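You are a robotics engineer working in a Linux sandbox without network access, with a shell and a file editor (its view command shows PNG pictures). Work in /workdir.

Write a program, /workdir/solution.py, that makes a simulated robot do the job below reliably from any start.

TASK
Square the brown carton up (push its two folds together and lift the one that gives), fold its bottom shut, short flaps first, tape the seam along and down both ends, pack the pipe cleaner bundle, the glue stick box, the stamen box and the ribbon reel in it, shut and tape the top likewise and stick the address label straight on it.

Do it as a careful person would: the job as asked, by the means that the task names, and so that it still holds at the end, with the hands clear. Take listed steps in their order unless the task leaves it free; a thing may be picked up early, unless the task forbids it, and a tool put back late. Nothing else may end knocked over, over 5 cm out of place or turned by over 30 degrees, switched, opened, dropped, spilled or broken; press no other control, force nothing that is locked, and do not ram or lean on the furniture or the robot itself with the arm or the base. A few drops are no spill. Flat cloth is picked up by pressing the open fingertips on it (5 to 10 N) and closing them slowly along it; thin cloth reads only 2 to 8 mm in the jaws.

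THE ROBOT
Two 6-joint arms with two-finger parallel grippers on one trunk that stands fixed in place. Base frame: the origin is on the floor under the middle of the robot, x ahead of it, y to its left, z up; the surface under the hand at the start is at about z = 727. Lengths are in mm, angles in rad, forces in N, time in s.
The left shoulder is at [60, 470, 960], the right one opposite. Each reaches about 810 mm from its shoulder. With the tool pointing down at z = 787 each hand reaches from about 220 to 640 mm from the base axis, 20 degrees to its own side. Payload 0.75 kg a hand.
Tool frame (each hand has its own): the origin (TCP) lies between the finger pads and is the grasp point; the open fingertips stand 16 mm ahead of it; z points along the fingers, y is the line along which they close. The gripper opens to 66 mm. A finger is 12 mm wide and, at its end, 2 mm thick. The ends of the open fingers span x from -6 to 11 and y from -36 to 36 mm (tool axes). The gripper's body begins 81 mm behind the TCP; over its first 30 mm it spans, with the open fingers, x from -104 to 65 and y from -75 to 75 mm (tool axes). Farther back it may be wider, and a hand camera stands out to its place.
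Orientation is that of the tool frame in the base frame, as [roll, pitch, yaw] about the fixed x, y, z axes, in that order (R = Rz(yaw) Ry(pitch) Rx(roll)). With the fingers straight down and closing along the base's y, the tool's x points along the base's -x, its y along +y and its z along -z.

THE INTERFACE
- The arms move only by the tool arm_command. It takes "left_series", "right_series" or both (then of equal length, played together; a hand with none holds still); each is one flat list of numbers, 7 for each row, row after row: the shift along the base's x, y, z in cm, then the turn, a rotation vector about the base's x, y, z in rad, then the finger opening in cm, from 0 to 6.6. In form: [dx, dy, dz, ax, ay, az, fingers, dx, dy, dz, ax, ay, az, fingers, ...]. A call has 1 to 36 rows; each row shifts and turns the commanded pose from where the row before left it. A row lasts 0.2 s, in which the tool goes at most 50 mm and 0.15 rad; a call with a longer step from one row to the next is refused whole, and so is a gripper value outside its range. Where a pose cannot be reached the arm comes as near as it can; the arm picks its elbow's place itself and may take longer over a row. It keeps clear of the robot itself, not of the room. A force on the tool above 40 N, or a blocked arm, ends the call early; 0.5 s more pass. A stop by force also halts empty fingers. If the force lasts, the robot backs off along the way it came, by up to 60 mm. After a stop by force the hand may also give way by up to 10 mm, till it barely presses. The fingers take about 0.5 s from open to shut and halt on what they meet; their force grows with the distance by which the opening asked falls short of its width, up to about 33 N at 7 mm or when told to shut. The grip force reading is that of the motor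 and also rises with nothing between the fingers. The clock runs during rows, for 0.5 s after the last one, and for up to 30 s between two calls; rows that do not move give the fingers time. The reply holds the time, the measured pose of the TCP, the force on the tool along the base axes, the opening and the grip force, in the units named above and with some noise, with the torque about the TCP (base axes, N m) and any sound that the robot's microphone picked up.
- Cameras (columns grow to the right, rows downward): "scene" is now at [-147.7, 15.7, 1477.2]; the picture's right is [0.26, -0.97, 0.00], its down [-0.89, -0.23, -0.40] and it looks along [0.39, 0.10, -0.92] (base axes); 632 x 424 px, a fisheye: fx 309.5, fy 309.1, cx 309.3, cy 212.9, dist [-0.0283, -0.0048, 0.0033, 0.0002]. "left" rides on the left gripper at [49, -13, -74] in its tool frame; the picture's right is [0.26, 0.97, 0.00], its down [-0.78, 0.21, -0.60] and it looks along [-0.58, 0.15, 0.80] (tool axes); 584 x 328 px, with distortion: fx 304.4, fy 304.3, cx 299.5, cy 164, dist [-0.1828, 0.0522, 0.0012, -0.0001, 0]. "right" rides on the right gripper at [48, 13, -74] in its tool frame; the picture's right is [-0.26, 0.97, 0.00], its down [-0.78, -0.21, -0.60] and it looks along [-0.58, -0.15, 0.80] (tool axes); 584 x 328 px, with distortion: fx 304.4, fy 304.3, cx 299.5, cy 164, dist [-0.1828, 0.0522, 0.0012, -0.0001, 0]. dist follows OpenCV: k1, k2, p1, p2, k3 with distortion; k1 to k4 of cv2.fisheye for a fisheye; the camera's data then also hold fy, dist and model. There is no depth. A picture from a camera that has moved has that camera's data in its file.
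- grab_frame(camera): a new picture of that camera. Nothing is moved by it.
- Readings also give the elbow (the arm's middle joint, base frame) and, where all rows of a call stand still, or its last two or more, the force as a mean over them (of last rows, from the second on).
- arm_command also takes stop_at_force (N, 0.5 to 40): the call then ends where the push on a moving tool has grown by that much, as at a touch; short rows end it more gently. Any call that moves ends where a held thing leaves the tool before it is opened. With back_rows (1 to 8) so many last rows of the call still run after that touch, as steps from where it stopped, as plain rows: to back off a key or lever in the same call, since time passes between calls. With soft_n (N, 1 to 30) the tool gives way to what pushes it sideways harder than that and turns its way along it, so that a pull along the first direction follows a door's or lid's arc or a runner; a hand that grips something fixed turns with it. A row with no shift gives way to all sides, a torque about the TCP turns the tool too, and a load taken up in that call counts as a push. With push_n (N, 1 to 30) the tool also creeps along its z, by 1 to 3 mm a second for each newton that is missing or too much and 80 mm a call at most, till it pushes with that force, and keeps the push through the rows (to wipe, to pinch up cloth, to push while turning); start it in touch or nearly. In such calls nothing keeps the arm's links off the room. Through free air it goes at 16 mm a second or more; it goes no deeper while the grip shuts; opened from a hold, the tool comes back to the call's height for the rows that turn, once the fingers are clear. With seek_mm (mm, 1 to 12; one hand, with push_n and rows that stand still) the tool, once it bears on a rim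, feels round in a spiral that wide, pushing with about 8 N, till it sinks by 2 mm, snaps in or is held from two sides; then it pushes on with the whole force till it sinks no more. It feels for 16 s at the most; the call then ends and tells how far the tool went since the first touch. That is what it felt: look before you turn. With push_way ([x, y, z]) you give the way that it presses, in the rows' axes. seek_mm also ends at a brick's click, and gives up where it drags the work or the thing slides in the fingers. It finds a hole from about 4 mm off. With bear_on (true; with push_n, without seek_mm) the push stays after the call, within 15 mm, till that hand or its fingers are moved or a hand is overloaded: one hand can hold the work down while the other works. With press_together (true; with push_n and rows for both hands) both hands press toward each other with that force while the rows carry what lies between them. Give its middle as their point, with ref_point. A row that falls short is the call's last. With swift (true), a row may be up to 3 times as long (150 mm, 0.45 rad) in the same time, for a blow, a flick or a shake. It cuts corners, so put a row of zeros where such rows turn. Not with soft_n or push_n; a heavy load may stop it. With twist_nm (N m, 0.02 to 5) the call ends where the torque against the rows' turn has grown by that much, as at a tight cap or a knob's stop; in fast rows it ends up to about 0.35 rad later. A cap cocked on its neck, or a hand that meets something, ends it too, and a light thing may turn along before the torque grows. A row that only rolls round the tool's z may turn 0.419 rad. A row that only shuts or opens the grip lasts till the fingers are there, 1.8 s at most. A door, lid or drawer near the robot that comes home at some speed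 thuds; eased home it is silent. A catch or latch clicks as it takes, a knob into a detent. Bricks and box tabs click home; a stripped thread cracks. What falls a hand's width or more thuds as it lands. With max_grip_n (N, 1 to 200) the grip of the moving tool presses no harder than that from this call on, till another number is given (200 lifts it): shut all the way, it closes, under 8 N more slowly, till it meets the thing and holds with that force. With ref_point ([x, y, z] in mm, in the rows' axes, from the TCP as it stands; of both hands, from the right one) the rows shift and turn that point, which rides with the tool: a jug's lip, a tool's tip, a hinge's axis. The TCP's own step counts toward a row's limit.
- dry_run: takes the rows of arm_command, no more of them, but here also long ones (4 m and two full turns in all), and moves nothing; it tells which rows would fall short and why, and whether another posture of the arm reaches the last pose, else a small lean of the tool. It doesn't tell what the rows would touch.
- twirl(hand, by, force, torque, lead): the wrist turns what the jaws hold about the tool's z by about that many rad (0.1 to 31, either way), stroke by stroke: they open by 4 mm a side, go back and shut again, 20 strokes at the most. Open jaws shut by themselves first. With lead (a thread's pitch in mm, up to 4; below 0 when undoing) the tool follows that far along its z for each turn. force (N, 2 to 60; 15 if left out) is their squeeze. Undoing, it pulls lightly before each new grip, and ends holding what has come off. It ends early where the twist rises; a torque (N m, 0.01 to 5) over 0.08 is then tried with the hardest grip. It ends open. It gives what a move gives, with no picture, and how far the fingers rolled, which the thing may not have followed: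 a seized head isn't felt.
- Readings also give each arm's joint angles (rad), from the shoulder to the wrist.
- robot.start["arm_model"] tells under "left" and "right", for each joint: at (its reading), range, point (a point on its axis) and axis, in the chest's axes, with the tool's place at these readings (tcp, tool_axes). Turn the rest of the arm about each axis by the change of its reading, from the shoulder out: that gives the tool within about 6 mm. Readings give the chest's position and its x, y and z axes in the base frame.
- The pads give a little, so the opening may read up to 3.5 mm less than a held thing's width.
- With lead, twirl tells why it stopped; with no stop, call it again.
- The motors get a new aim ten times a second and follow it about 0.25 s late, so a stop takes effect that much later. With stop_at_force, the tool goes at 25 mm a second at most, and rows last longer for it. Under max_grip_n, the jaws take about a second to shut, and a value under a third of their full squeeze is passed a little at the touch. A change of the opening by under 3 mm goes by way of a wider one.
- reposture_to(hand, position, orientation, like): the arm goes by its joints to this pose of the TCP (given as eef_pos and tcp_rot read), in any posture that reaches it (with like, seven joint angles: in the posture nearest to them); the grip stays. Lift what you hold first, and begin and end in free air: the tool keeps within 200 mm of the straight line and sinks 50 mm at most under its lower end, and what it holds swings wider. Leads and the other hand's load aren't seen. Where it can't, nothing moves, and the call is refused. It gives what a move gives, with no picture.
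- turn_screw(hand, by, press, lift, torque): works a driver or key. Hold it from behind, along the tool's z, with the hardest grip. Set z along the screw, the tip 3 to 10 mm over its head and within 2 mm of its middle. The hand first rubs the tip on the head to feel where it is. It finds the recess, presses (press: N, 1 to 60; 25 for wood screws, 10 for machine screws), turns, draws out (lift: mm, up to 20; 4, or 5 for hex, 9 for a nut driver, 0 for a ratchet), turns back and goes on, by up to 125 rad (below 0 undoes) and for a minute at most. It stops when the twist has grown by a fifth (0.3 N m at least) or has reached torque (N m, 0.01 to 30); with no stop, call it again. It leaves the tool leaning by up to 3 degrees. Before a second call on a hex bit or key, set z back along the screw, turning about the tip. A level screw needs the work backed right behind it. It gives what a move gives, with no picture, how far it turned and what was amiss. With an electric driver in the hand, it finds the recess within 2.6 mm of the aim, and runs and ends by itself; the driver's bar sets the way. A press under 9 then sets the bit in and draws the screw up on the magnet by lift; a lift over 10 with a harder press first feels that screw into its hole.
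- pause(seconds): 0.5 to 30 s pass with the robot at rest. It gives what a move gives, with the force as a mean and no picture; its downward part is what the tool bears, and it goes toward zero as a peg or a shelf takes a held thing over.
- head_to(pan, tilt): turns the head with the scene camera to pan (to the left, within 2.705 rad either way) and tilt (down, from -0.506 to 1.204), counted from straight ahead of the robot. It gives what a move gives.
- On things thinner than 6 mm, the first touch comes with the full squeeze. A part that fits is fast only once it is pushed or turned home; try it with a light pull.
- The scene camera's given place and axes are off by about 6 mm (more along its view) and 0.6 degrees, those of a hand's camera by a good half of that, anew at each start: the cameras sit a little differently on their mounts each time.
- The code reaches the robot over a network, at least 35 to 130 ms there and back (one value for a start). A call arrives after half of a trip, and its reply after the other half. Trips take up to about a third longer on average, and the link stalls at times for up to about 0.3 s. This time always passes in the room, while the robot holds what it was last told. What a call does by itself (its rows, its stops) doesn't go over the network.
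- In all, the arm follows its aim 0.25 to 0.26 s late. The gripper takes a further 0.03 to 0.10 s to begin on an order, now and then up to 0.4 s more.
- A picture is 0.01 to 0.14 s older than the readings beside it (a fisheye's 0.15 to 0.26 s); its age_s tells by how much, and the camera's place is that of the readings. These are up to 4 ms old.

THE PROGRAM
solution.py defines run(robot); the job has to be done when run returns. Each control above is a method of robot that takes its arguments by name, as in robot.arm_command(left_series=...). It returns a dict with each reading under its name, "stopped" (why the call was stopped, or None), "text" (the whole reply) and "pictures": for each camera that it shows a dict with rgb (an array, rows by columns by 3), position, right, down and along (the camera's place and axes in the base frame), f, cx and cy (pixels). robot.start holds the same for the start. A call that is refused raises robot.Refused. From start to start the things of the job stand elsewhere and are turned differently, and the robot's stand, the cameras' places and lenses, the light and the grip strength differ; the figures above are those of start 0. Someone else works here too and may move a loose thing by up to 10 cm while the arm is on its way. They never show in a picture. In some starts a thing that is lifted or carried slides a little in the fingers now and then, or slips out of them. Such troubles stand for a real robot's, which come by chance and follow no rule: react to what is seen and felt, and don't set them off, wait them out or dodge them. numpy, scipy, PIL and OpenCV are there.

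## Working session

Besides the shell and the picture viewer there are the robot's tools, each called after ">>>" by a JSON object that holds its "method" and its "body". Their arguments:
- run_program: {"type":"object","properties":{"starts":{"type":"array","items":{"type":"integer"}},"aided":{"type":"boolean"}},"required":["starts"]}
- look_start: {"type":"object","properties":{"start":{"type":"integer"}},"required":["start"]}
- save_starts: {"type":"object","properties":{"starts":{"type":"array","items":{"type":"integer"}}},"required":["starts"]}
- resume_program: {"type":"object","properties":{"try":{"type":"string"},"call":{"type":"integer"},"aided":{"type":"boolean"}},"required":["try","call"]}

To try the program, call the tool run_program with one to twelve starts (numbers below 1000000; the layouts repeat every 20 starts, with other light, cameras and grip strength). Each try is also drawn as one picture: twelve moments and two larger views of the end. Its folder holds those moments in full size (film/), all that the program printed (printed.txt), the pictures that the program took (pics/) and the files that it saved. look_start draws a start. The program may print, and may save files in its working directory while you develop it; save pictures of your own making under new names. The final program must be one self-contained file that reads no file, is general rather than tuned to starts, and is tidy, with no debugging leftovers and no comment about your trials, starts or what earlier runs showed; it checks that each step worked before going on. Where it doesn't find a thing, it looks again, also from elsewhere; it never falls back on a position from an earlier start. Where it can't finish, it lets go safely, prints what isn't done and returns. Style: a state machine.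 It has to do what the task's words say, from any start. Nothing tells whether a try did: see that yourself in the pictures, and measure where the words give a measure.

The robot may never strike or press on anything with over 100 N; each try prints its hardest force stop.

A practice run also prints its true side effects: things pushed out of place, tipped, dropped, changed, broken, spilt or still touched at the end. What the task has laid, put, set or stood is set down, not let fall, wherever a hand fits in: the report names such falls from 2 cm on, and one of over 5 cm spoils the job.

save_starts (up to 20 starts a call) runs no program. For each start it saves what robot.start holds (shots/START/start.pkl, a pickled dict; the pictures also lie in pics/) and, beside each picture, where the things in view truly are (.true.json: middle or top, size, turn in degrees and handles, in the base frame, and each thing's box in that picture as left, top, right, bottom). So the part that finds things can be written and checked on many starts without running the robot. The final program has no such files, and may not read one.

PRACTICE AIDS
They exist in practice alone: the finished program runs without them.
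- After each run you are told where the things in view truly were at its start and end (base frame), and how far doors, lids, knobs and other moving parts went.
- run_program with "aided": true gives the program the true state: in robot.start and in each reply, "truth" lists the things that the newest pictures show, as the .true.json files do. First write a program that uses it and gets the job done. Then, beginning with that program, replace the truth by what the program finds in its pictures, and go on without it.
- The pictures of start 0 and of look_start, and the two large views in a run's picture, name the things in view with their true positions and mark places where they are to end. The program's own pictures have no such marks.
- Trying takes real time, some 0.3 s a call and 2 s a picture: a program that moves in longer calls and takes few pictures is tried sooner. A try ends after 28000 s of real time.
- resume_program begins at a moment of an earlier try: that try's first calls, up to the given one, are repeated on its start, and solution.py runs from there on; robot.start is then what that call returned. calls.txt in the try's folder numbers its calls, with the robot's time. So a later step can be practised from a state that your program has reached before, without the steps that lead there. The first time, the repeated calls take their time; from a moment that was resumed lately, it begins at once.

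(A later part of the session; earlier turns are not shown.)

```bash
cd /workdir/dev; cat src/10_base.py src/20_rig.py
```

```text
"""Set up, tape, pack, shut and label a carton with two arms.

The job is a state machine (class Job). Every state looks before it acts and
checks its result; one that fails is tried again a few times. Lengths are in
mm and forces in N. Joint angles are in rad, all other angles in degrees.
"""
import copy
import itertools
import math
from collections import Counter, namedtuple

import cv2
import numpy as np
from scipy.optimize import least_squares
from scipy.spatial.transform import Rotation


class Trouble(Exception):
    """A step did not work."""


class OutOfReach(Trouble):
    """An arm cannot take a pose."""


class Stopped(Trouble):
    """The robot ended a move early."""


# ---------------------------------------------------------------- geometry

X, Y, Z = np.eye(3)
ZERO = np.zeros(3)
Pose = namedtuple("Pose", "p R grip", defaults=(None,))


def vec(*values):
    return np.array(values, float)


def norm(v):
    return float(np.linalg.norm(v))


def unit(v):
    return np.asarray(v, float) / norm(v)


def sin(degrees):
    return math.sin(math.radians(degrees))


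def cos(degrees):
    return math.cos(math.radians(degrees))


def rx(a):
    return np.array([[1, 0, 0], [0, cos(a), -sin(a)], [0, sin(a), cos(a)]])


def ry(a):
    return np.array([[cos(a), 0, sin(a)], [0, 1, 0], [-sin(a), 0, cos(a)]])


def rz(a):
    return np.array([[cos(a), -sin(a), 0], [sin(a), cos(a), 0], [0, 0, 1]])


def rotvec(matrix):
    return Rotation.from_matrix(matrix).as_rotvec()


def rotmat(vector):
    return cv2.Rodrigues(np.array(vector, float))[0]


def orthogonal(columns):
    u, _, v = np.linalg.svd(np.array(columns, float).T)
    return u @ v


def heading_of(v):
    return math.degrees(math.atan2(v[1], v[0]))


def wrap(angle, period=360):
    return (angle + period / 2) % period - period / 2


def at_height(point, z):
    return vec(point[0], point[1], z)


def lattice(*ranges):
    return np.array(list(itertools.product(*ranges)), float)


def aim(heading, pitch, roll=0):
    """Tool axes for fingers that point to a heading, by pitch below level.
    With no roll the hand's camera is underneath and the jaws close sideways."""
    return rz(heading) @ ry(pitch + 90) @ rz(roll)


def reach(point, axes, grip=None, part=(0, 0, 16)):
    """The pose that brings a part of the hand, by default its tip, to a point."""
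    return Pose(np.asarray(point, float) - axes @ part, axes, grip)


def carried(pose, start, end):
    """A pose that rides along with a body from one place to another."""
    turn = end.R @ start.R.T
    return Pose(end.p + turn @ (pose.p - start.p), turn @ pose.R, pose.grip)


def shifted(pose, shift, grip=None):
    return Pose(pose.p + shift, pose.R, pose.grip if grip is None else grip)


# -------------------------------------------------------------------- arms

HANDS = ("left", "right")
SIDE = {"left": 1, "right": -1}
OPEN = 66
UPPER_ARM, FOREARM, HAND, CRANK = 305.94, 300.0, 199.8, 11.247
JOINT_RANGE = np.array([[-3.054, 3.054], [-1.815, 1.222], [0.035, 3.106],
                        [-3.054, 3.054], [-1.833, 2.199], [-3.054, 3.054]])
JOINT_STIFFNESS = vec(43, 265, 227, 78, 37, 10.4) * 1000
JOINT_FRICTION = vec(2.5, 3.7, 6, 3, 4.3, 2.7) / 1000
FRICTION_PER_SAG = vec(0, 0.52, 0.2, 0.2, 0, 0.3)
SAG_PER_LEVER = np.array([[0, 0, 0, 0], [11.6, 13, 0.6, 0], [0, 6, 2, 0],
                          [0, 0, 8, 0], [0, 0, 6.5, 0], [0, 0, 0, -3]]) / 1000
HAND_BODY = np.vstack([lattice((-26, 23), range(-75, 76, 30), (-80, -105)),
                       lattice((65,), (-22, 22), (-72, -110)),
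                       lattice((-101,), (-21, 21), (-96,)), lattice((-111,), (-21, 21), (-117, -135)),
                       lattice((-25, 25), (-28, 28), (-200,))])
FINGER = np.vstack([lattice((-5, 11), (-1, 4), (17,)), lattice((-10, 20), (1, 17), (-20,)),
                    lattice((-15, 29), (3, 27), (-50,)), lattice((-5, 29), (4, 28), (-75,))])
TIP_EDGES = lattice((-5, 7), (-2, 2), (16,))
NOTHING = np.zeros((0, 3))


def hand_points(pose, cargo=NOTHING):
    """Points on the outside of a hand, and of what it holds."""
    finger = FINGER + Y * (OPEN if pose.grip is None else pose.grip) / 2
    finger = np.linspace(finger[:-4], finger[4:], 4).reshape(-1, 3)
    return pose.p + np.vstack([finger, finger * (1, -1, 1), HAND_BODY, cargo]) @ pose.R.T


class Arm:
    """One arm's kinematics and calibration, and what it was last told."""

    def __init__(self, name, shoulder):
        side = SIDE[name]
        self.name = name
        self.shoulder = shoulder
        self.signs = vec(-side, 1, 1, -side, 1, -side)
        self.offset = np.zeros(6)        # true joint angles less their readings
        self.mount = None                # the hand camera's pose in the tool frame
        self.readings = np.zeros(6)
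        self.drive = np.zeros(6)         # the way each joint last turned, -1 to 1
        self.command, self.goal = None, Pose(ZERO, np.eye(3), OPEN)
        self.trims = 0
        self.push = ZERO
        self.carry()

    def carry(self, cargo=NOTHING, weight=0.0, middle=ZERO, tip=(0, 0, 16), play=1.0):
        """Set the load: its outline, weight and middle, the point of it that presses,
        and how loosely it rolls in the jaws."""
        self.cargo, self.weight, self.middle = cargo, weight, middle
        self.tip, self.play = vec(*tip), play

    @property
    def loaded(self):
        return len(self.cargo) > 0

    def chain(self, joints):
        """Joint axes, a point on each of them, and the tool's axes."""
        q = np.degrees(joints * self.signs)
        base = rz(q[0])
        elbow = self.shoulder + base @ ry(q[1] + CRANK) @ Z * UPPER_ARM
        fore = base @ ry(q[1] + q[2] - 90)
        wrist = elbow + fore[:, 0] * FOREARM
        hand = fore @ rx(q[3]) @ ry(q[4])
        axes = np.array([Z, base[:, 1], base[:, 1], fore[:, 0], hand[:, 1], hand[:, 0]])
        points = np.array([self.shoulder, self.shoulder, elbow, wrist, wrist, wrist])
        return axes * self.signs[:, None], points, hand @ rx(q[5]) @ ry(90)

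    def forward(self, joints):
        _, points, tool = self.chain(joints)
        return Pose(points[-1] + tool[:, 2] * HAND, tool)

    def stretch(self, pose):
        return norm(pose.p - pose.R[:, 2] * HAND - self.shoulder)

    def inverse(self, pose, near=None):
        """Joint angles for a pose: with the wrist bent forward, or nearest to near."""
        wrist = pose.p - pose.R[:, 2] * HAND - self.shoulder
        span = norm(wrist)
        if not 100 < span < UPPER_ARM + FOREARM - 1:
            raise OutOfReach(f"the {self.name} arm does not reach {pose.p.round()}")
        rise = math.acos((UPPER_ARM**2 + span**2 - FOREARM**2) / (2 * UPPER_ARM * span))
        bend = math.acos((UPPER_ARM**2 + FOREARM**2 - span**2) / (2 * UPPER_ARM * FOREARM))
        swing = heading_of(wrist)
        lift = math.degrees(math.acos(wrist[2] / span) - rise) - CRANK
        elbow = 180 - math.degrees(bend) + CRANK
        m = (rz(swing) @ ry(lift + elbow - 90)).T @ pose.R @ ry(-90)
        ways = [self.signs * [*np.radians([swing, lift, elbow]),
                              math.atan2(s * m[1, 0], -s * m[2, 0]),
                              s * math.acos(np.clip(m[0, 0], -1, 1)),
                              math.atan2(s * m[0, 1], s * m[0, 2])] for s in (1, -1)]
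        return ways[0] if near is None else min(ways, key=lambda q: abs(q - near).max())

    def slack(self, joints):
        read = joints - self.offset
        return min((read - JOINT_RANGE[:, 0]).min(), (JOINT_RANGE[:, 1] - read).min())

    def can_reach(self, *poses, stretch=595):
        return all(110 < self.stretch(pose) < stretch and self.slack(self.inverse(pose)) > 0.06
                   for pose in poses)

    def pose(self):
        return self.forward(self.readings + self.offset)

    def lead(self, joints, drive, push):
        """How far the soft joints have to be told beyond the angles wanted, to
        make up for their sag and friction and for the load, and to push."""
        axes, points, tool = self.chain(joints)
        links = np.array([(points[2] - points[0]) / UPPER_ARM,
                          (points[3] - points[2]) / FOREARM, tool[:, 2], tool[:, 0]])
        levers = np.outer(axes[:, 1], links[:, 0]) - np.outer(axes[:, 0], links[:, 1])
        sag = (levers * SAG_PER_LEVER).sum(1)
        friction = JOINT_FRICTION + abs(sag) * FRICTION_PER_SAG
        tcp = points[-1] + tool[:, 2] * HAND
        torque = (np.cross(axes, tcp + tool @ self.tip - points) @ push
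                  + np.cross(axes, tcp + tool @ self.middle - points) @ Z * self.weight)
        torque[5] *= self.play
        return 0.85 * friction * drive - sag + torque / JOINT_STIFFNESS

    def resync(self):
        """Work out from the readings what the arm is being told."""
        self.push, self.trims, self.goal = ZERO, 0, self.pose()._replace(grip=self.goal.grip)
        self.command = self.forward(self.readings + self.lead(self.readings, self.drive, ZERO))

    def trim(self):
        """After a move through free air, learn from what is left of the way."""
        gain = max(0.3, 0.9 / (1 + self.trims))
        now = self.pose()
        self.trims += 1
        self.command = Pose(self.command.p + gain * (now.p - self.goal.p),
                            rotmat(gain * rotvec(now.R @ self.goal.R.T)) @ self.command.R)

    def row(self, pose, joints, before, push):
        """The row of arm_command that takes the hand one step on, to a true pose."""
        self.drive = np.clip(self.drive + (joints - before) / 0.004, -1, 1)
        told = self.forward(joints - self.offset + self.lead(joints, self.drive, push))
        shift, turn = told.p - self.command.p, rotvec(told.R @ self.command.R.T)
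        shift *= 49 / max(49, norm(shift))
        turn *= 0.148 / max(0.148, norm(turn))
        self.command = Pose(self.command.p + shift, rotmat(turn) @ self.command.R)
        self.goal, self.push = pose, push
        return [float(v) for v in (*shift / 10, *turn, min(pose.grip / 10, 6.6))]

    def points(self, pose):
        """Points on the hand, on what it holds and under the forearm."""
        axes, joints, _ = self.chain(self.inverse(pose))
        forearm = np.linspace(joints[2], joints[3], 8)[2:, None] + np.outer((-28, 28), axes[1]) - 28 * Z
        return np.vstack([hand_points(pose, self.cargo), *forearm])

    def lowest(self, pose):
        return hand_points(pose, self.cargo)[:, 2].min()

    def raised(self, pose, level):
        """A pose lifted till the hand is above a level, and drawn in if that is out of reach."""
        pose = shifted(pose, Z * max(0, level - self.lowest(pose)))
        while self.stretch(pose) > 597:
            pose = shifted(pose, 4 * unit((self.shoulder - pose.p + pose.R[:, 2] * HAND) * (1, 1, 0)))
        return pose

    def swing(self, start, target, count):
        """Poses to a target with the wrist's joints turning evenly and the wrist on a
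        straight line, raised where the hand would dip under its two ends."""
        first, last = self.inverse(start, self.readings), self.inverse(target)
        poses = []
        for share in np.linspace(0, 1, count + 1)[1:]:
            ends = ((1 - share, start), (share, target))
            axes = self.forward(first + share * (last - first)).R
            wrist = sum(k * (end.p - end.R[:, 2] * HAND) for k, end in ends)
            joints = self.inverse(Pose(wrist + axes[:, 2] * HAND, axes))
            joints[3:] = (first + share * (last - first))[3:]
            floor = sum(k * self.lowest(end) for k, end in ends) - 3
            while (self.lowest(pose := self.forward(joints)._replace(grip=target.grip)) < floor
                   and joints[1] > -1.5):
                joints[1] -= 0.01
            poses.append(pose)
        return poses
# ----------------------------------------------------------------- cameras

# Colours as log(red / green), log(blue / green) and log(green / the table's green).
PALETTE = [("brown", 0.2, -0.32, 0.0), ("brown", 0.2, -0.28, -0.7), ("orange", 0.42, -0.78, -0.2),
           ("slate", -0.22, 0.21, -0.4), ("blue", -0.42, 0.34, -0.2), ("blue", -0.8, 0.42, -0.2),
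           ("pale", -0.2, 0.16, 0.35), ("lilac", 0.11, 0.24, 0.1), ("pink", 0.27, 0.11, 0.1),
           ("red", 0.8, 0.1, -0.7), ("white", 0.0, 0.0, 0.5), ("dark", -0.04, 0.04, -0.6),
           ("green", -0.3, -0.15, -0.3)]


class Camera:
    """A picture with the place and the lens of the camera that took it."""

    def __init__(self, picture):
        self.p = vec(*picture["position"])
        self.R = orthogonal([picture["right"], picture["down"], picture["along"]])
        self.given = Pose(self.p, self.R)
        self.focal = vec(picture["f"], picture["fy"])
        self.centre = vec(picture["cx"], picture["cy"])
        self.lens = vec(*picture["dist"])
        self.fisheye = picture["model"] == "fisheye"
        self.rgb = np.asarray(picture["rgb"], np.float32)
        self.clear = np.ones(self.rgb.shape[:2], np.float32)   # 0 where the robot is in the way
        smooth = cv2.GaussianBlur(self.rgb, (0, 0), 0.7)
        self.slopes = np.dstack(np.gradient(smooth[..., ::2], axis=(1, 0)))
        logs = np.log(smooth + 8)
        tint = np.dstack([logs[..., 0] - logs[..., 1], logs[..., 2] - logs[..., 1], logs[..., 1]])
        brown = (abs(tint[..., 0] - 0.2) < 0.13) & (abs(tint[..., 1] + 0.32) < 0.14)
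        usual = np.median(tint[brown], axis=0) if brown.mean() > 0.03 else vec(0.2, -0.32, 4.9)
        self.tint = (tint - usual + PALETTE[0][1:]).astype(np.float32)
        self.classes = np.argmin([((self.tint - entry[1:]) ** 2) @ (1, 1, 0.03)
                                  for entry in PALETTE], axis=0)

    def colour(self, names):
        """1 where the picture has one of these colours, else 0."""
        return np.float32([entry[0] in names.split() for entry in PALETTE])[self.classes] * self.clear

    def placed(self, position, axes):
        other = copy.copy(self)
        other.p, other.R = position, axes
        return other

    def project(self, points):
        v = (np.asarray(points, float) - self.p) @ self.R
        k = self.lens
        if self.fisheye:
            r = np.hypot(v[..., 0], v[..., 1]) + 1e-9
            t = np.arctan2(r, v[..., 2])
            flat = v[..., :2] * (t * np.polyval([*k[::-1], 1], t * t) / r)[..., None]
        else:
            depth = np.maximum(v[..., 2], 0.3 * np.hypot(v[..., 0], v[..., 1]) + 1e-9)
            x, y = v[..., 0] / depth, v[..., 1] / depth
            r2 = x * x + y * y
            scale = 1 + r2 * (k[0] + r2 * (k[1] + r2 * k[4]))
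            flat = np.stack([x * scale + 2 * k[2] * x * y + k[3] * (r2 + 2 * x * x),
                             y * scale + 2 * k[3] * x * y + k[2] * (r2 + 2 * y * y)], -1)
        return flat * self.focal + self.centre

    def hide(self, corners):
        """Mark what a convex body covers in the picture."""
        points = np.linspace(corners[:, None], corners[None], 7).reshape(-1, 3)
        v = (points - self.p) @ self.R
        points = points[v[:, 2] > 0.45 * np.hypot(v[:, 0], v[:, 1])]
        if len(points):
            hull = cv2.convexHull(self.project(points).astype(np.int32))
            cv2.fillConvexPoly(self.clear, hull, 0)
            cv2.polylines(self.clear, [hull], True, 0, 3 if self.fisheye else 21)


def sample(image, pixels):
    """The image's values at any array of pixel positions; zero outside it."""
    pixels = np.asarray(pixels, np.float32)
    count = pixels[..., 0].size
    grid = np.resize(pixels, (count // 1024 + 1, min(count, 1024), 2))
    values = cv2.remap(image, grid, None, cv2.INTER_LINEAR)
    return values.reshape(-1, *image.shape[2:])[:count].reshape(*pixels.shape[:-1],
                                                                *image.shape[2:])


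# ------------------------------------------------------------------- robot

PLATFORM = lattice((-100, 176), (-610, 610), (770, 828))          # the slab that the arms stand on
BALL = np.array([unit(v) for v in itertools.product((-1, 0, 1), repeat=3) if sum(map(abs, v)) % 2])


class Rig:
    """The robot, moved by where its hands truly are."""

    def __init__(self, robot):
        self.robot = robot
        self.reply = robot.start
        self.heard = []
        self.scene_shift, self.scene_turn = ZERO, np.eye(3)
        chest = vec(*self.reply["chest position"]).round()
        self.arms = {hand: Arm(hand, chest + (60, 470 * SIDE[hand], 0)) for hand in HANDS}
        self.take(self.reply)
        for hand, arm in self.arms.items():
            arm.resync()
            camera = Camera(robot.start["pictures"][hand])
            arm.mount = Pose((camera.p - arm.goal.p) @ arm.goal.R, arm.goal.R.T @ camera.R)

    def take(self, reply):
        self.reply = reply
        for hand, arm in self.arms.items():
            arm.readings = np.delete(vec(*reply[hand + "_joint angles"]), 2)
        for line in reply.get("text", "").splitlines():
            if line.startswith("heard:"):
                self.heard += line[6:].replace(",", " ").split()

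    def width(self, hand):
        return self.reply[hand + "_grip_width"]

    def miss(self, hand):
        """From where a hand's tip was sent to where it is."""
        arm = self.arms[hand]
        now = arm.pose()
        return now.p - arm.goal.p + (now.R - arm.goal.R) @ arm.tip

    def move(self, paths, step=35, turn=0.11, rows=1, hold=0, push=None, trim=False, **options):
        """Lead hands through poses on straight lines, by step mm and turn rad a row
        at most. push gives the force that a hand builds up on the way."""
        paths = {hand: [way] if isinstance(way, Pose) else way for hand, way in paths.items()}
        plans = self._divide(paths, step, turn, rows)
        steps = {}
        for hand, plan in plans.items():
            arm = self.arms[hand]
            joints = [arm.inverse(arm.goal, arm.readings)]
            for pose in plan:
                joints.append(arm.inverse(pose, joints[-1]))
                if arm.slack(joints[-1]) < min(0.02, arm.slack(joints[0])):
                    raise OutOfReach(f"the {hand} arm would run into a joint's stop")
            force = (push or {}).get(hand, arm.push)
            forces = np.linspace(arm.push, force, len(plan) + 1)[1:]
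            steps[hand] = list(zip(plan, joints[1:], joints, forces))
            steps[hand] += [(plan[-1], joints[-1], joints[-1], force)] * hold
        for start in range(0, max(map(len, steps.values())), 36):
            series = {hand + "_series": [v for s in some[start:start + 36]
                                         for v in self.arms[hand].row(*s)]
                      for hand, some in steps.items()}
            self.take(self.robot.arm_command(**series, **options))
            if self.reply["stopped"]:
                for hand in paths:
                    self.arms[hand].resync()
                raise Stopped(self.reply["stopped"])
        if trim:
            for hand in paths:
                self.arms[hand].trim()

    def _divide(self, paths, step, turn, rows):
        """One pose a row for each hand, all hands passing their n-th pose together."""
        plans = {hand: [self.arms[hand].goal] for hand in paths}
        for n in range(max(map(len, paths.values()))):
            legs = {hand: (plans[hand][-1], way[min(n, len(way) - 1)])
                    for hand, way in paths.items()}
            count = math.ceil(max(max(rows, norm(b.p - a.p) / step, norm(rotvec(b.R @ a.R.T)) / turn)
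                                  for a, b in legs.values()))
            for hand, (a, b) in legs.items():
                grip = a.grip if b.grip is None else b.grip
                about = rotvec(b.R @ a.R.T)
                plans[hand] += [Pose(a.p + k * (b.p - a.p), rotmat(k * about) @ a.R, grip)
                                for k in np.linspace(0, 1, count + 1)[1:]]
        return {hand: plan[1:] for hand, plan in plans.items()}

    def travel(self, targets, pace=0.125, **options):
        """Bring hands to other postures through free air."""
        arms = {hand: self.arms[hand] for hand in targets}
        count = 1
        for hand, arm in arms.items():
            way = [arm.goal] + arm.swing(arm.goal, targets[hand], 8)
            for a, b in zip(way, way[1:]):
                count = max(count, 8 * norm(rotvec(b.R @ a.R.T)) / pace,
                            8 * norm(b.p - a.p) / (330 * pace))
            change = arm.inverse(targets[hand]) - arm.readings
            count = max(count, abs(change).max() / (1.5 * pace))
        self.move({hand: arm.swing(arm.goal, targets[hand], math.ceil(count))
                   for hand, arm in arms.items()}, step=48, turn=0.145, trim=True, **options)

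    def settle(self, targets, within=0.7, step=10):
        """Move through free air, and again till the hands are at the right height."""
        for _ in range(4):
            self.move(targets, step=step, trim=True)
            if all(abs(self.miss(hand)[2]) < within for hand in targets):
                return

    def touch_down(self, poses, floors):
        """Feel for the floor under the hands, and give how much higher it is than thought."""
        level = {hand: shifted(pose, Z * (floors[hand] - (pose.p + TIP_EDGES @ pose.R.T)[:, 2].min()))
                 for hand, pose in poses.items()}
        self.move({hand: shifted(pose, 9 * Z) for hand, pose in level.items()}, step=12, trim=True)
        bias = {}
        for depth in (0, 3, 6, 9):
            feeling = {hand: shifted(pose, -depth * Z) for hand, pose in level.items() if hand not in bias}
            if feeling:
                self.move(feeling, step=2)
            bias.update({hand: self.miss(hand)[2] - depth for hand in feeling if self.miss(hand)[2] > 1.8})
        if len(bias) < len(poses):
            raise Trouble("the table is not where it should be")
        self.move({hand: shifted(pose, (bias[hand] + 6) * Z) for hand, pose in level.items()}, step=5)
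        return bias

    def release(self, hand, by):
        """Stop pressing, and open the jaws a little."""
        arm = self.arms[hand]
        arm.carry()
        self.move({hand: arm.goal._replace(grip=min(OPEN, self.width(hand) + by))}, hold=3,
                  push={hand: ZERO})

    def back_off(self, hand, distance):
        goal = self.arms[hand].goal
        self.move({hand: shifted(goal, -distance * goal.R[:, 2])}, step=20, push={hand: ZERO})

    def locate(self, name, camera, readings=None):
        """The camera put where it truly was when its arm had these readings."""
        if name == "scene":
            return camera.placed(camera.given.p + self.scene_shift, self.scene_turn @ camera.given.R)
        arm = self.arms[name]
        tool = arm.forward((arm.readings if readings is None else readings) + arm.offset)
        return camera.placed(tool.p + tool.R @ arm.mount.p, tool.R @ arm.mount.R)

    def picture(self, name):
        """A new picture, with the camera where it truly is and the robot masked out."""
        camera = self.locate(name, Camera(self.robot.grab_frame(camera=name)["pictures"][name]))
        for y in np.linspace(-0.9, 0.9, 10):
            camera.hide(PLATFORM * (1, 0.1, 1) + Y * y * PLATFORM[-1, 1])
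        for hand, arm in self.arms.items():
            tool = arm.pose()
            for side in (1, -1):
                finger = (FINGER + Y * self.width(hand) / 2) * (1, side, 1)
                camera.hide(tool.p + finger @ tool.R.T)
            if hand != name:
                camera.hide(tool.p + HAND_BODY @ tool.R.T)
                joints = arm.chain(arm.readings + arm.offset)[1]
                for ends in (joints[1:3], joints[2:4]):
                    camera.hide((ends[:, None] + 42 * BALL).reshape(-1, 3))
        return camera
```

```bash
cd /workdir/dev; cat src/35_carton.py src/40_bench.py src/45_items.py
```

```text
# -------------------------------------------------------- the carton, set up

HALF_WIDTH, HALF_LENGTH, CARD, FLAP = 76.7, 107.0, 3.5, 75.5
# Each wall's outward direction, its distance from the middle, half its width and half its height.
WALLS = {"near": (-X, HALF_WIDTH, HALF_LENGTH, 51), "far": (X, HALF_WIDTH, HALF_LENGTH, 51),
         "left": (Y, HALF_LENGTH, HALF_WIDTH, 47), "right": (-Y, HALF_LENGTH, HALF_WIDTH, 47)}
LONG_FLAP = {"left": "near", "right": "far"}           # the one that each hand works


class Carton:
    """The squared carton, on its open flaps (stilts) or on its shut bottom. Its frame
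    has y along the seam and its origin level with the upper long flaps' hinges.
    flaps holds the upper flaps' angles from upright, inward."""

    def __init__(self, place, stilts, flaps=()):
        self.place, self.stilts = vec(*place), stilts
        self.flaps = dict.fromkeys(WALLS, 0.0) | dict(flaps)
        self.score = 0.0

    @property
    def R(self):
        return rz(self.place[2])

    @property
    def top(self):
        return at_height(self.place, MAT + 102 + (FLAP if self.stilts else CARD / 2))

    @property
    def middle(self):
        return self.top - 51 * Z

    def at(self, x, y, z):
        return self.top + self.R @ vec(x, y, z)

    def on_flap(self, name, angle, radius, off=0, y=0):
        """The point at a radius from a flap's hinge and off mm outside it, at an angle."""
        out, distance, _, height = WALLS[name]
        return self.at(*out * (distance - radius * sin(angle) + off * cos(angle)) + Y * y
                       + Z * (height - 51 + radius * cos(angle) + off * sin(angle)))

    def blocks(self):
        spread = FLAP * sin(max(0, -min(self.flaps.values())))
        return [Block(self.place, (HALF_WIDTH + CARD + wider, HALF_LENGTH + CARD),
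                      self.top[2] + CARD + FLAP * max(cos(self.flaps[name]) for name in names))
                for wider, names in ((0, HANDS), (spread, LONG_FLAP.values()))]

    def panels(self):
        """The upper flaps and then the sides below them, each as a corner and two edges."""
        upper, rest = [], []
        for name, (out, distance, width, height) in WALLS.items():
            across, angle = np.cross(Z, out), self.flaps[name]
            hinge = out * (distance + 1) + Z * (height - 51)
            upper.append((hinge - across * (width - 2), across * 2 * (width - 2),
                          FLAP * (Z * cos(angle) - out * sin(angle))))
            rest.append((hinge - across * width, across * 2 * width, Z * (MAT - self.top[2] - hinge[2])))
        return np.array(upper + rest)

    def lines(self, eye):
        """Points on the panels' edges that an eye sees, in the carton's frame, with each
        edge's direction and the direction into its panel."""
        panels, found = self.panels(), []
        for (corner, a, b), angle in itertools.zip_longest(panels, self.flaps.values(), fillvalue=0):
            sides = [(corner + b, a, -b), (corner, b, a), (corner + a, b, -a)]
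            if abs(angle) > 25:
                sides.append((corner, a, b))
            for start, way, inward in sides:
                shares = np.arange(4, norm(way), 8)[:, None] / norm(way)
                found.append(np.broadcast_arrays(start + shares * way, unit(way), unit(inward)))
        points, ways, inward = np.hstack(found)
        rays = (eye - self.top) @ self.R - points
        rays /= np.linalg.norm(rays, axis=1, keepdims=True)
        seen = np.ones(len(points), bool)
        for corner, a, b in panels:
            normal = np.cross(a, b)
            ahead = (corner - points) @ normal / (rays @ normal + 1e-9)
            hit = points + ahead[:, None] * rays - corner
            seen &= ~((ahead > 4) & (abs(hit @ a / (a @ a) - 0.5) < 0.5)
                      & (abs(hit @ b / (b @ b) - 0.5) < 0.5))
        return points[seen], ways[seen], inward[seen]

    def match(self, camera, places):
        """For each place, how well each point of the carton's edges agrees with the picture."""
        points, ways, inward = self.lines(camera.p)
        turns = Rotation.from_euler("z", places[:, 2:], degrees=True).as_matrix().transpose(0, 2, 1)
        tops = np.column_stack([places[:, :2], np.full(len(places), self.top[2])])[:, None]
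        pixels, onward, inside = (camera.project(tops + some @ turns)
                                  for some in (points, points + ways, points + 8 * inward))
        along = onward - pixels
        along /= np.linalg.norm(along, axis=-1, keepdims=True)
        slopes = sample(camera.slopes, pixels)
        contrast = np.linalg.norm(slopes[..., :2] * along[..., 1:] - slopes[..., 2:] * along[..., :1],
                                  axis=-1)
        foreign = sample(camera.colour("slate pale blue"), inside)
        return (contrast / (contrast + 5) - 0.3 - 0.5 * foreign) * sample(camera.clear, pixels)

    def fit(self, camera, spread=20, turn=8, swing=20):
        """Settle the place and the flaps' angles on a picture."""
        for spread, turn, swing, step in ((spread, turn, swing, 4), (4, 2, min(swing, 8), 1),
                                          (1, 0.5, 0, 0.5)):
            shifts = np.arange(-spread, spread + 0.1, step)
            places = self.place + lattice(shifts, shifts, np.arange(-turn, turn + 0.1, step / 2))
            scores = np.concatenate([self.match(camera, some).sum(1)
                                     for some in np.array_split(places, len(places) // 1500 + 1)])
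            self.place = places[scores.argmax()]
            for name, angle in self.flaps.items():
                tried = {}
                for self.flaps[name] in angle + np.arange(-swing, swing + 0.1, 2):
                    tried[self.flaps[name]] = self.match(camera, self.place[None]).sum()
                self.flaps[name] = max(tried, key=lambda a: tried[a] - abs(a - angle) / 50)
        agreement = self.match(camera, self.place[None])
        self.score = agreement.sum() / max(np.count_nonzero(agreement), 80)
        return self



class Tube(Carton):
    """The squared carton while it still lies on its side, open toward the robot."""

    def __init__(self, place):
        super().__init__(place, False)
        self.flaps = {}

    @property
    def top(self):
        return at_height(self.place, MAT + CARD + HALF_WIDTH)

    middle = top

    def blocks(self):
        return [Block(self.place, (51 + FLAP, HALF_LENGTH + CARD), MAT + 2 * (CARD + HALF_WIDTH))]

    def panels(self):
        halves = [(out * (distance + 1) - np.cross(Z, out) * width, np.cross(Z, out) * 2 * width,
                   Z * end * (height + FLAP))
                  for out, distance, width, height in WALLS.values() for end in (1, -1)]
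        return np.array(halves) @ ry(90)


# ---------------------------------------------------------------- the bench

ITEMS = ("pipe cleaner bundle", "glue stick box", "stamen box", "ribbon reel")
HEAD_POSES = ((-0.2, 0.9), (-0.5, 0.85), (0.15, 0.95))
PARKED = {hand: Pose(vec(225, 530 * SIDE[hand], 1050), aim(0, 90), OPEN) for hand in HANDS}
OVERVIEWS = ({"left": (330, 60), "right": (470, -570)}, {"left": (460, 260), "right": (350, -220)})
# Where things are looked for (middle, spread, yaws), and the score that counts as found.
Search = namedtuple("Search", "middle spread yaws needed")
SEARCHES = {"mat": Search((400, -230), (130, 220), (-3, 3), 0.05),
            "flat carton": Search((420, -260), (160, 210), (-56, 56), 0.35),
            "tape gun": Search((480, -560), (200, 200), (-50, 70), 0.48),
            "label": Search((520, 110), (160, 260), (-45, 45), 0.5),
            **dict.fromkeys(ITEMS, Search((420, -100), (240, 520), None, 0.5))}


class Bench:
    """Where things are on the table, and moves that keep clear of them."""

    def __init__(self, rig):
        self.rig = rig
        self.things = {}
        self.carton = None

    def floor_at(self, point):
        mat = self.things.get("mat")
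        return MAT if mat and gap(at_height(point, TABLE)[None], mat.blocks()) < 0 else TABLE

    def blocks(self, *ignored):
        mat = self.things.get("mat")
        found = [Block(ZERO, PLATFORM[-1, :2] + 5, PLATFORM[-1, 2] + 3)]
        if mat:                                    # the leaflet stands behind the mat
            found.append(Block(mat.place + X * 280, (50, 260), 960))
        if self.carton and "carton" not in ignored:
            found += self.carton.blocks()
        return found + [block for name, thing in self.things.items()
                        if name not in (*ignored, "mat") for block in thing.blocks()]

    def fly(self, targets, *ignored):
        """Bring hands to their poses, high enough over everything on the way."""
        blocks, ups, overs = self.blocks(*ignored), {}, {}
        for hand, target in targets.items():
            arm = self.rig.arms[hand]
            for level in np.arange(TABLE + 35, 1020, 25):
                ups[hand], overs[hand] = (arm.raised(pose, level) for pose in (arm.goal, target))
                if all(gap(arm.points(pose), blocks) > 10
                       for pose in arm.swing(ups[hand], overs[hand], 20)):
                    break
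        if any(norm(ups[hand].p - self.rig.arms[hand].goal.p) > 1 for hand in targets):
            self.rig.move(ups, step=25)
        self.rig.travel(overs)
        if any(norm(overs[hand].p - targets[hand].p) > 1 for hand in targets):
            self.rig.move(targets, step=25, trim=True)

    def park(self, *hands):
        away = {hand: PARKED[hand] for hand in hands or HANDS
                if norm(self.rig.arms[hand].goal.p - PARKED[hand].p) > 30
                and not self.rig.arms[hand].loaded}
        if away:
            self.fly(away)

    def turn_head(self, pan, tilt):
        self.rig.take(self.rig.robot.head_to(pan=pan, tilt=tilt))

    def view_from(self, hand, point, distance):
        """A pose from which a hand's camera looks down on a point."""
        arm = self.rig.arms[hand]
        for pitch, roll in ((55, 155), (45, 155), (70, 90), (80, 0)):
            pose = reach(point, aim(heading_of(point - arm.shoulder), pitch, roll), OPEN,
                         arm.mount.p + distance * arm.mount.R[:, 2])
            if arm.can_reach(pose):
                return pose
        raise OutOfReach(f"the {hand} camera cannot look at {point.round()}")

    def viewpoints(self):
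        """Pictures of the table, from one place after another."""
        self.park()
        yield [self.rig.picture("scene")]
        free = [hand for hand, arm in self.rig.arms.items() if not arm.loaded]
        for points in OVERVIEWS:
            self.fly({hand: self.view_from(hand, vec(*points[hand], TABLE), 400) for hand in free})
            yield [self.rig.picture(hand) for hand in free]
        self.park()
        for pose in HEAD_POSES[1:]:
            self.turn_head(*pose)
            camera = self.rig.picture("scene")
            self.turn_head(*HEAD_POSES[0])
            yield [camera]

    def spot(self, name, cameras, search=None):
        """Find a thing in pictures and note its place. False if it isn't there."""
        search = search or SEARCHES[name]
        rivals = [block for other, thing in self.things.items() if name in ITEMS
                  and other not in (name, "mat", "flat carton") for block in thing.blocks()]
        thing = find(name, cameras, *search[:3], rivals)
        if name in ITEMS and self.floor_at(thing.p) != thing.floor:
            thing.floor = MAT
            refine(thing, cameras)
        if thing.score > search.needed:
            self.things[name] = thing
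        return thing.score > search.needed

    def look_for(self, *names):
        """Find things anew. Gives the first picture taken for it."""
        cameras = []
        for more in self.viewpoints():
            cameras += more
            names = [name for name in names if not self.spot(name, cameras)]
            if not names:
                return cameras[0]
        raise Trouble("cannot find the " + " or the ".join(names))

    def see_carton(self, swing=0):
        """Settle the carton's place, and its flaps within swing, on a new picture."""
        camera = self.rig.picture("scene")
        for spread, turn in ((32, 10), (112, 30)):
            carton = copy.deepcopy(self.carton).fit(camera, spread, turn, swing)
            if carton.score > 0.27:
                self.carton = carton
                return camera
        raise Trouble("the carton does not look as it should")


# ------------------------------------------------------------ loose things

GRIP_DEPTH = 13
# Sideways leans, the jaws' play and the share off the middle, from the plain grip to the cramped one.
GRIP_STYLES = (((0,), 24, 0), ((0,), 12, 0), ((-13, 13), 24, 0), ((-13, 13), 12, 0), ((0, -13, 13), 12, 0.4))
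Grasp = namedtuple("Grasp", "hand pose")


def grip_pose(item, turn, pitch, lean, play, back):
    """Open jaws across the top of an item, back of its middle by a share of its overlength."""
    length, width, height = item.size
    frame = rz(item.yaw + turn)
    tip = vec(back * (width - length), 0, max(height - GRIP_DEPTH + 6 * cos(pitch), 5 + abs(lean) / 3))
    return reach(item.p + frame @ tip, frame @ rx(lean) @ aim(0, pitch), min(OPEN, width + play))


def hover(pose):
    return shifted(pose, pose.R @ (20, 0, -75))


class Handler:
    """Picks items up and sets them down."""

    def __init__(self, bench):
        self.bench, self.rig = bench, bench.rig

    def grasps(self, item, extra=(), hands=HANDS, pitches=(90, 70, 52, 39)):
        """The ways to grip an item that leave room round the hand, the best first."""
        blocks = self.bench.blocks(item.name, *["carton"] * bool(extra)) + list(extra)
        for leans, play, back in GRIP_STYLES:
            found = []
            for pitch, hand, lean, turn in itertools.product(pitches, hands, leans,
                                                             range(0, 360, item.shape.period or 30)):
                arm, pose = self.rig.arms[hand], grip_pose(item, turn, pitch, lean, play, back)
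                if arm.can_reach(pose, hover(pose)):
                    room = gap(np.vstack([arm.points(pose), hand_points(hover(pose))]), blocks)
                    if room > 3:
                        merit = min(room, 12) + pitch / 10 - abs(arm.inverse(pose)[5])
                        found.append((merit, Grasp(hand, pose)))
            yield from (grasp for _, grasp in sorted(found, key=lambda entry: -entry[0]))

    def pick(self, name, grasp):
        """Look at an item from close by and grip it. Gives the item and the hand's pose."""
        hand, planned = grasp.hand, self.bench.things[name]
        self.bench.park(*(other for other in HANDS if other != hand))
        self.bench.fly({hand: hover(grasp.pose)})
        close_by = Search(planned.p[:2], 14, (planned.yaw - 8, planned.yaw + 8), 0.4)
        if not self.bench.spot(name, [self.rig.picture(hand)], close_by):
            raise Trouble(f"the {name} is no longer where it was")
        item = self.bench.things[name]
        if not item.shape.period:
            item.place[2] = planned.yaw
        pose = carried(grasp.pose, planned, item)
        self.rig.move({hand: shifted(pose, -30 * pose.R[:, 2])}, trim=True)
        self.rig.move({hand: pose}, step=10)
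        self.rig.move({hand: pose._replace(grip=0)}, hold=6, max_grip_n=18)
        if self.rig.width(hand) < 12:
            raise Trouble(f"the fingers missed the {name}")
        del self.bench.things[name]
        self.rig.arms[hand].carry((item.footprint() - pose.p) @ pose.R, 0.5)
        return item, pose._replace(grip=0)

    def put(self, hand, pose):
        """Lower what a hand holds till it is borne, and let go of it."""
        self.rig.move({hand: shifted(pose, Z * 12)}, step=15)
        self.rig.move({hand: shifted(pose, Z * -1.5)}, step=4)
        self.rig.release(hand, 9)

    def free_places(self, item, camera, zones):
        """Places for an item on bare table or mat and outside the zones, the nearest first."""
        blocks = self.bench.blocks(item.name) + list(zones)
        bare = camera.colour("brown orange slate")
        mat = self.bench.things["mat"].blocks()
        places = lattice(range(250, 580, 15), range(-560, 330, 15), (0, 90, 45, -45))
        for place in sorted(places, key=lambda place: norm(place[:2] - item.p[:2]) + abs(place[2]) / 3):
            there = Thing(item.name, place, self.bench.floor_at(place))
            if gap(there.footprint(), blocks) > 22:
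                around = np.vstack([there.footprint(margin) for margin in (-10, 10, 28)])
                unknown = around[gaps(around, blocks + item.blocks() + mat) > 28]
                if not len(unknown) or sample(bare, camera.project(unknown)).mean() > 0.97:
                    yield there

    def shift(self, name, camera, zones, suits):
        """Move an item to the nearest free place that suits. False if there is no way to."""
        item = self.bench.things[name]
        grasps = list(self.grasps(item))
        for there in filter(suits, self.free_places(item, camera, zones) if grasps else ()):
            for grasp, turn in itertools.product(grasps, range(0, 360, item.shape.period or 45)):
                goal = Thing(name, there.place + Z * turn, there.floor)
                end = carried(grasp.pose, item, goal)
                if (abs(wrap(goal.yaw - item.yaw)) <= 90 and self.rig.arms[grasp.hand].can_reach(end)
                        and gap(self.rig.arms[grasp.hand].points(end), self.bench.blocks(name)) > 8):
                    item, pose = self.pick(name, grasp)
                    end = carried(pose, item, goal)
                    self.bench.fly({grasp.hand: shifted(end, Z * 35)})
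                    self.put(grasp.hand, end)
                    self.bench.things[name] = goal
                    self.rig.back_off(grasp.hand, 50)
                    return True
        return False
```

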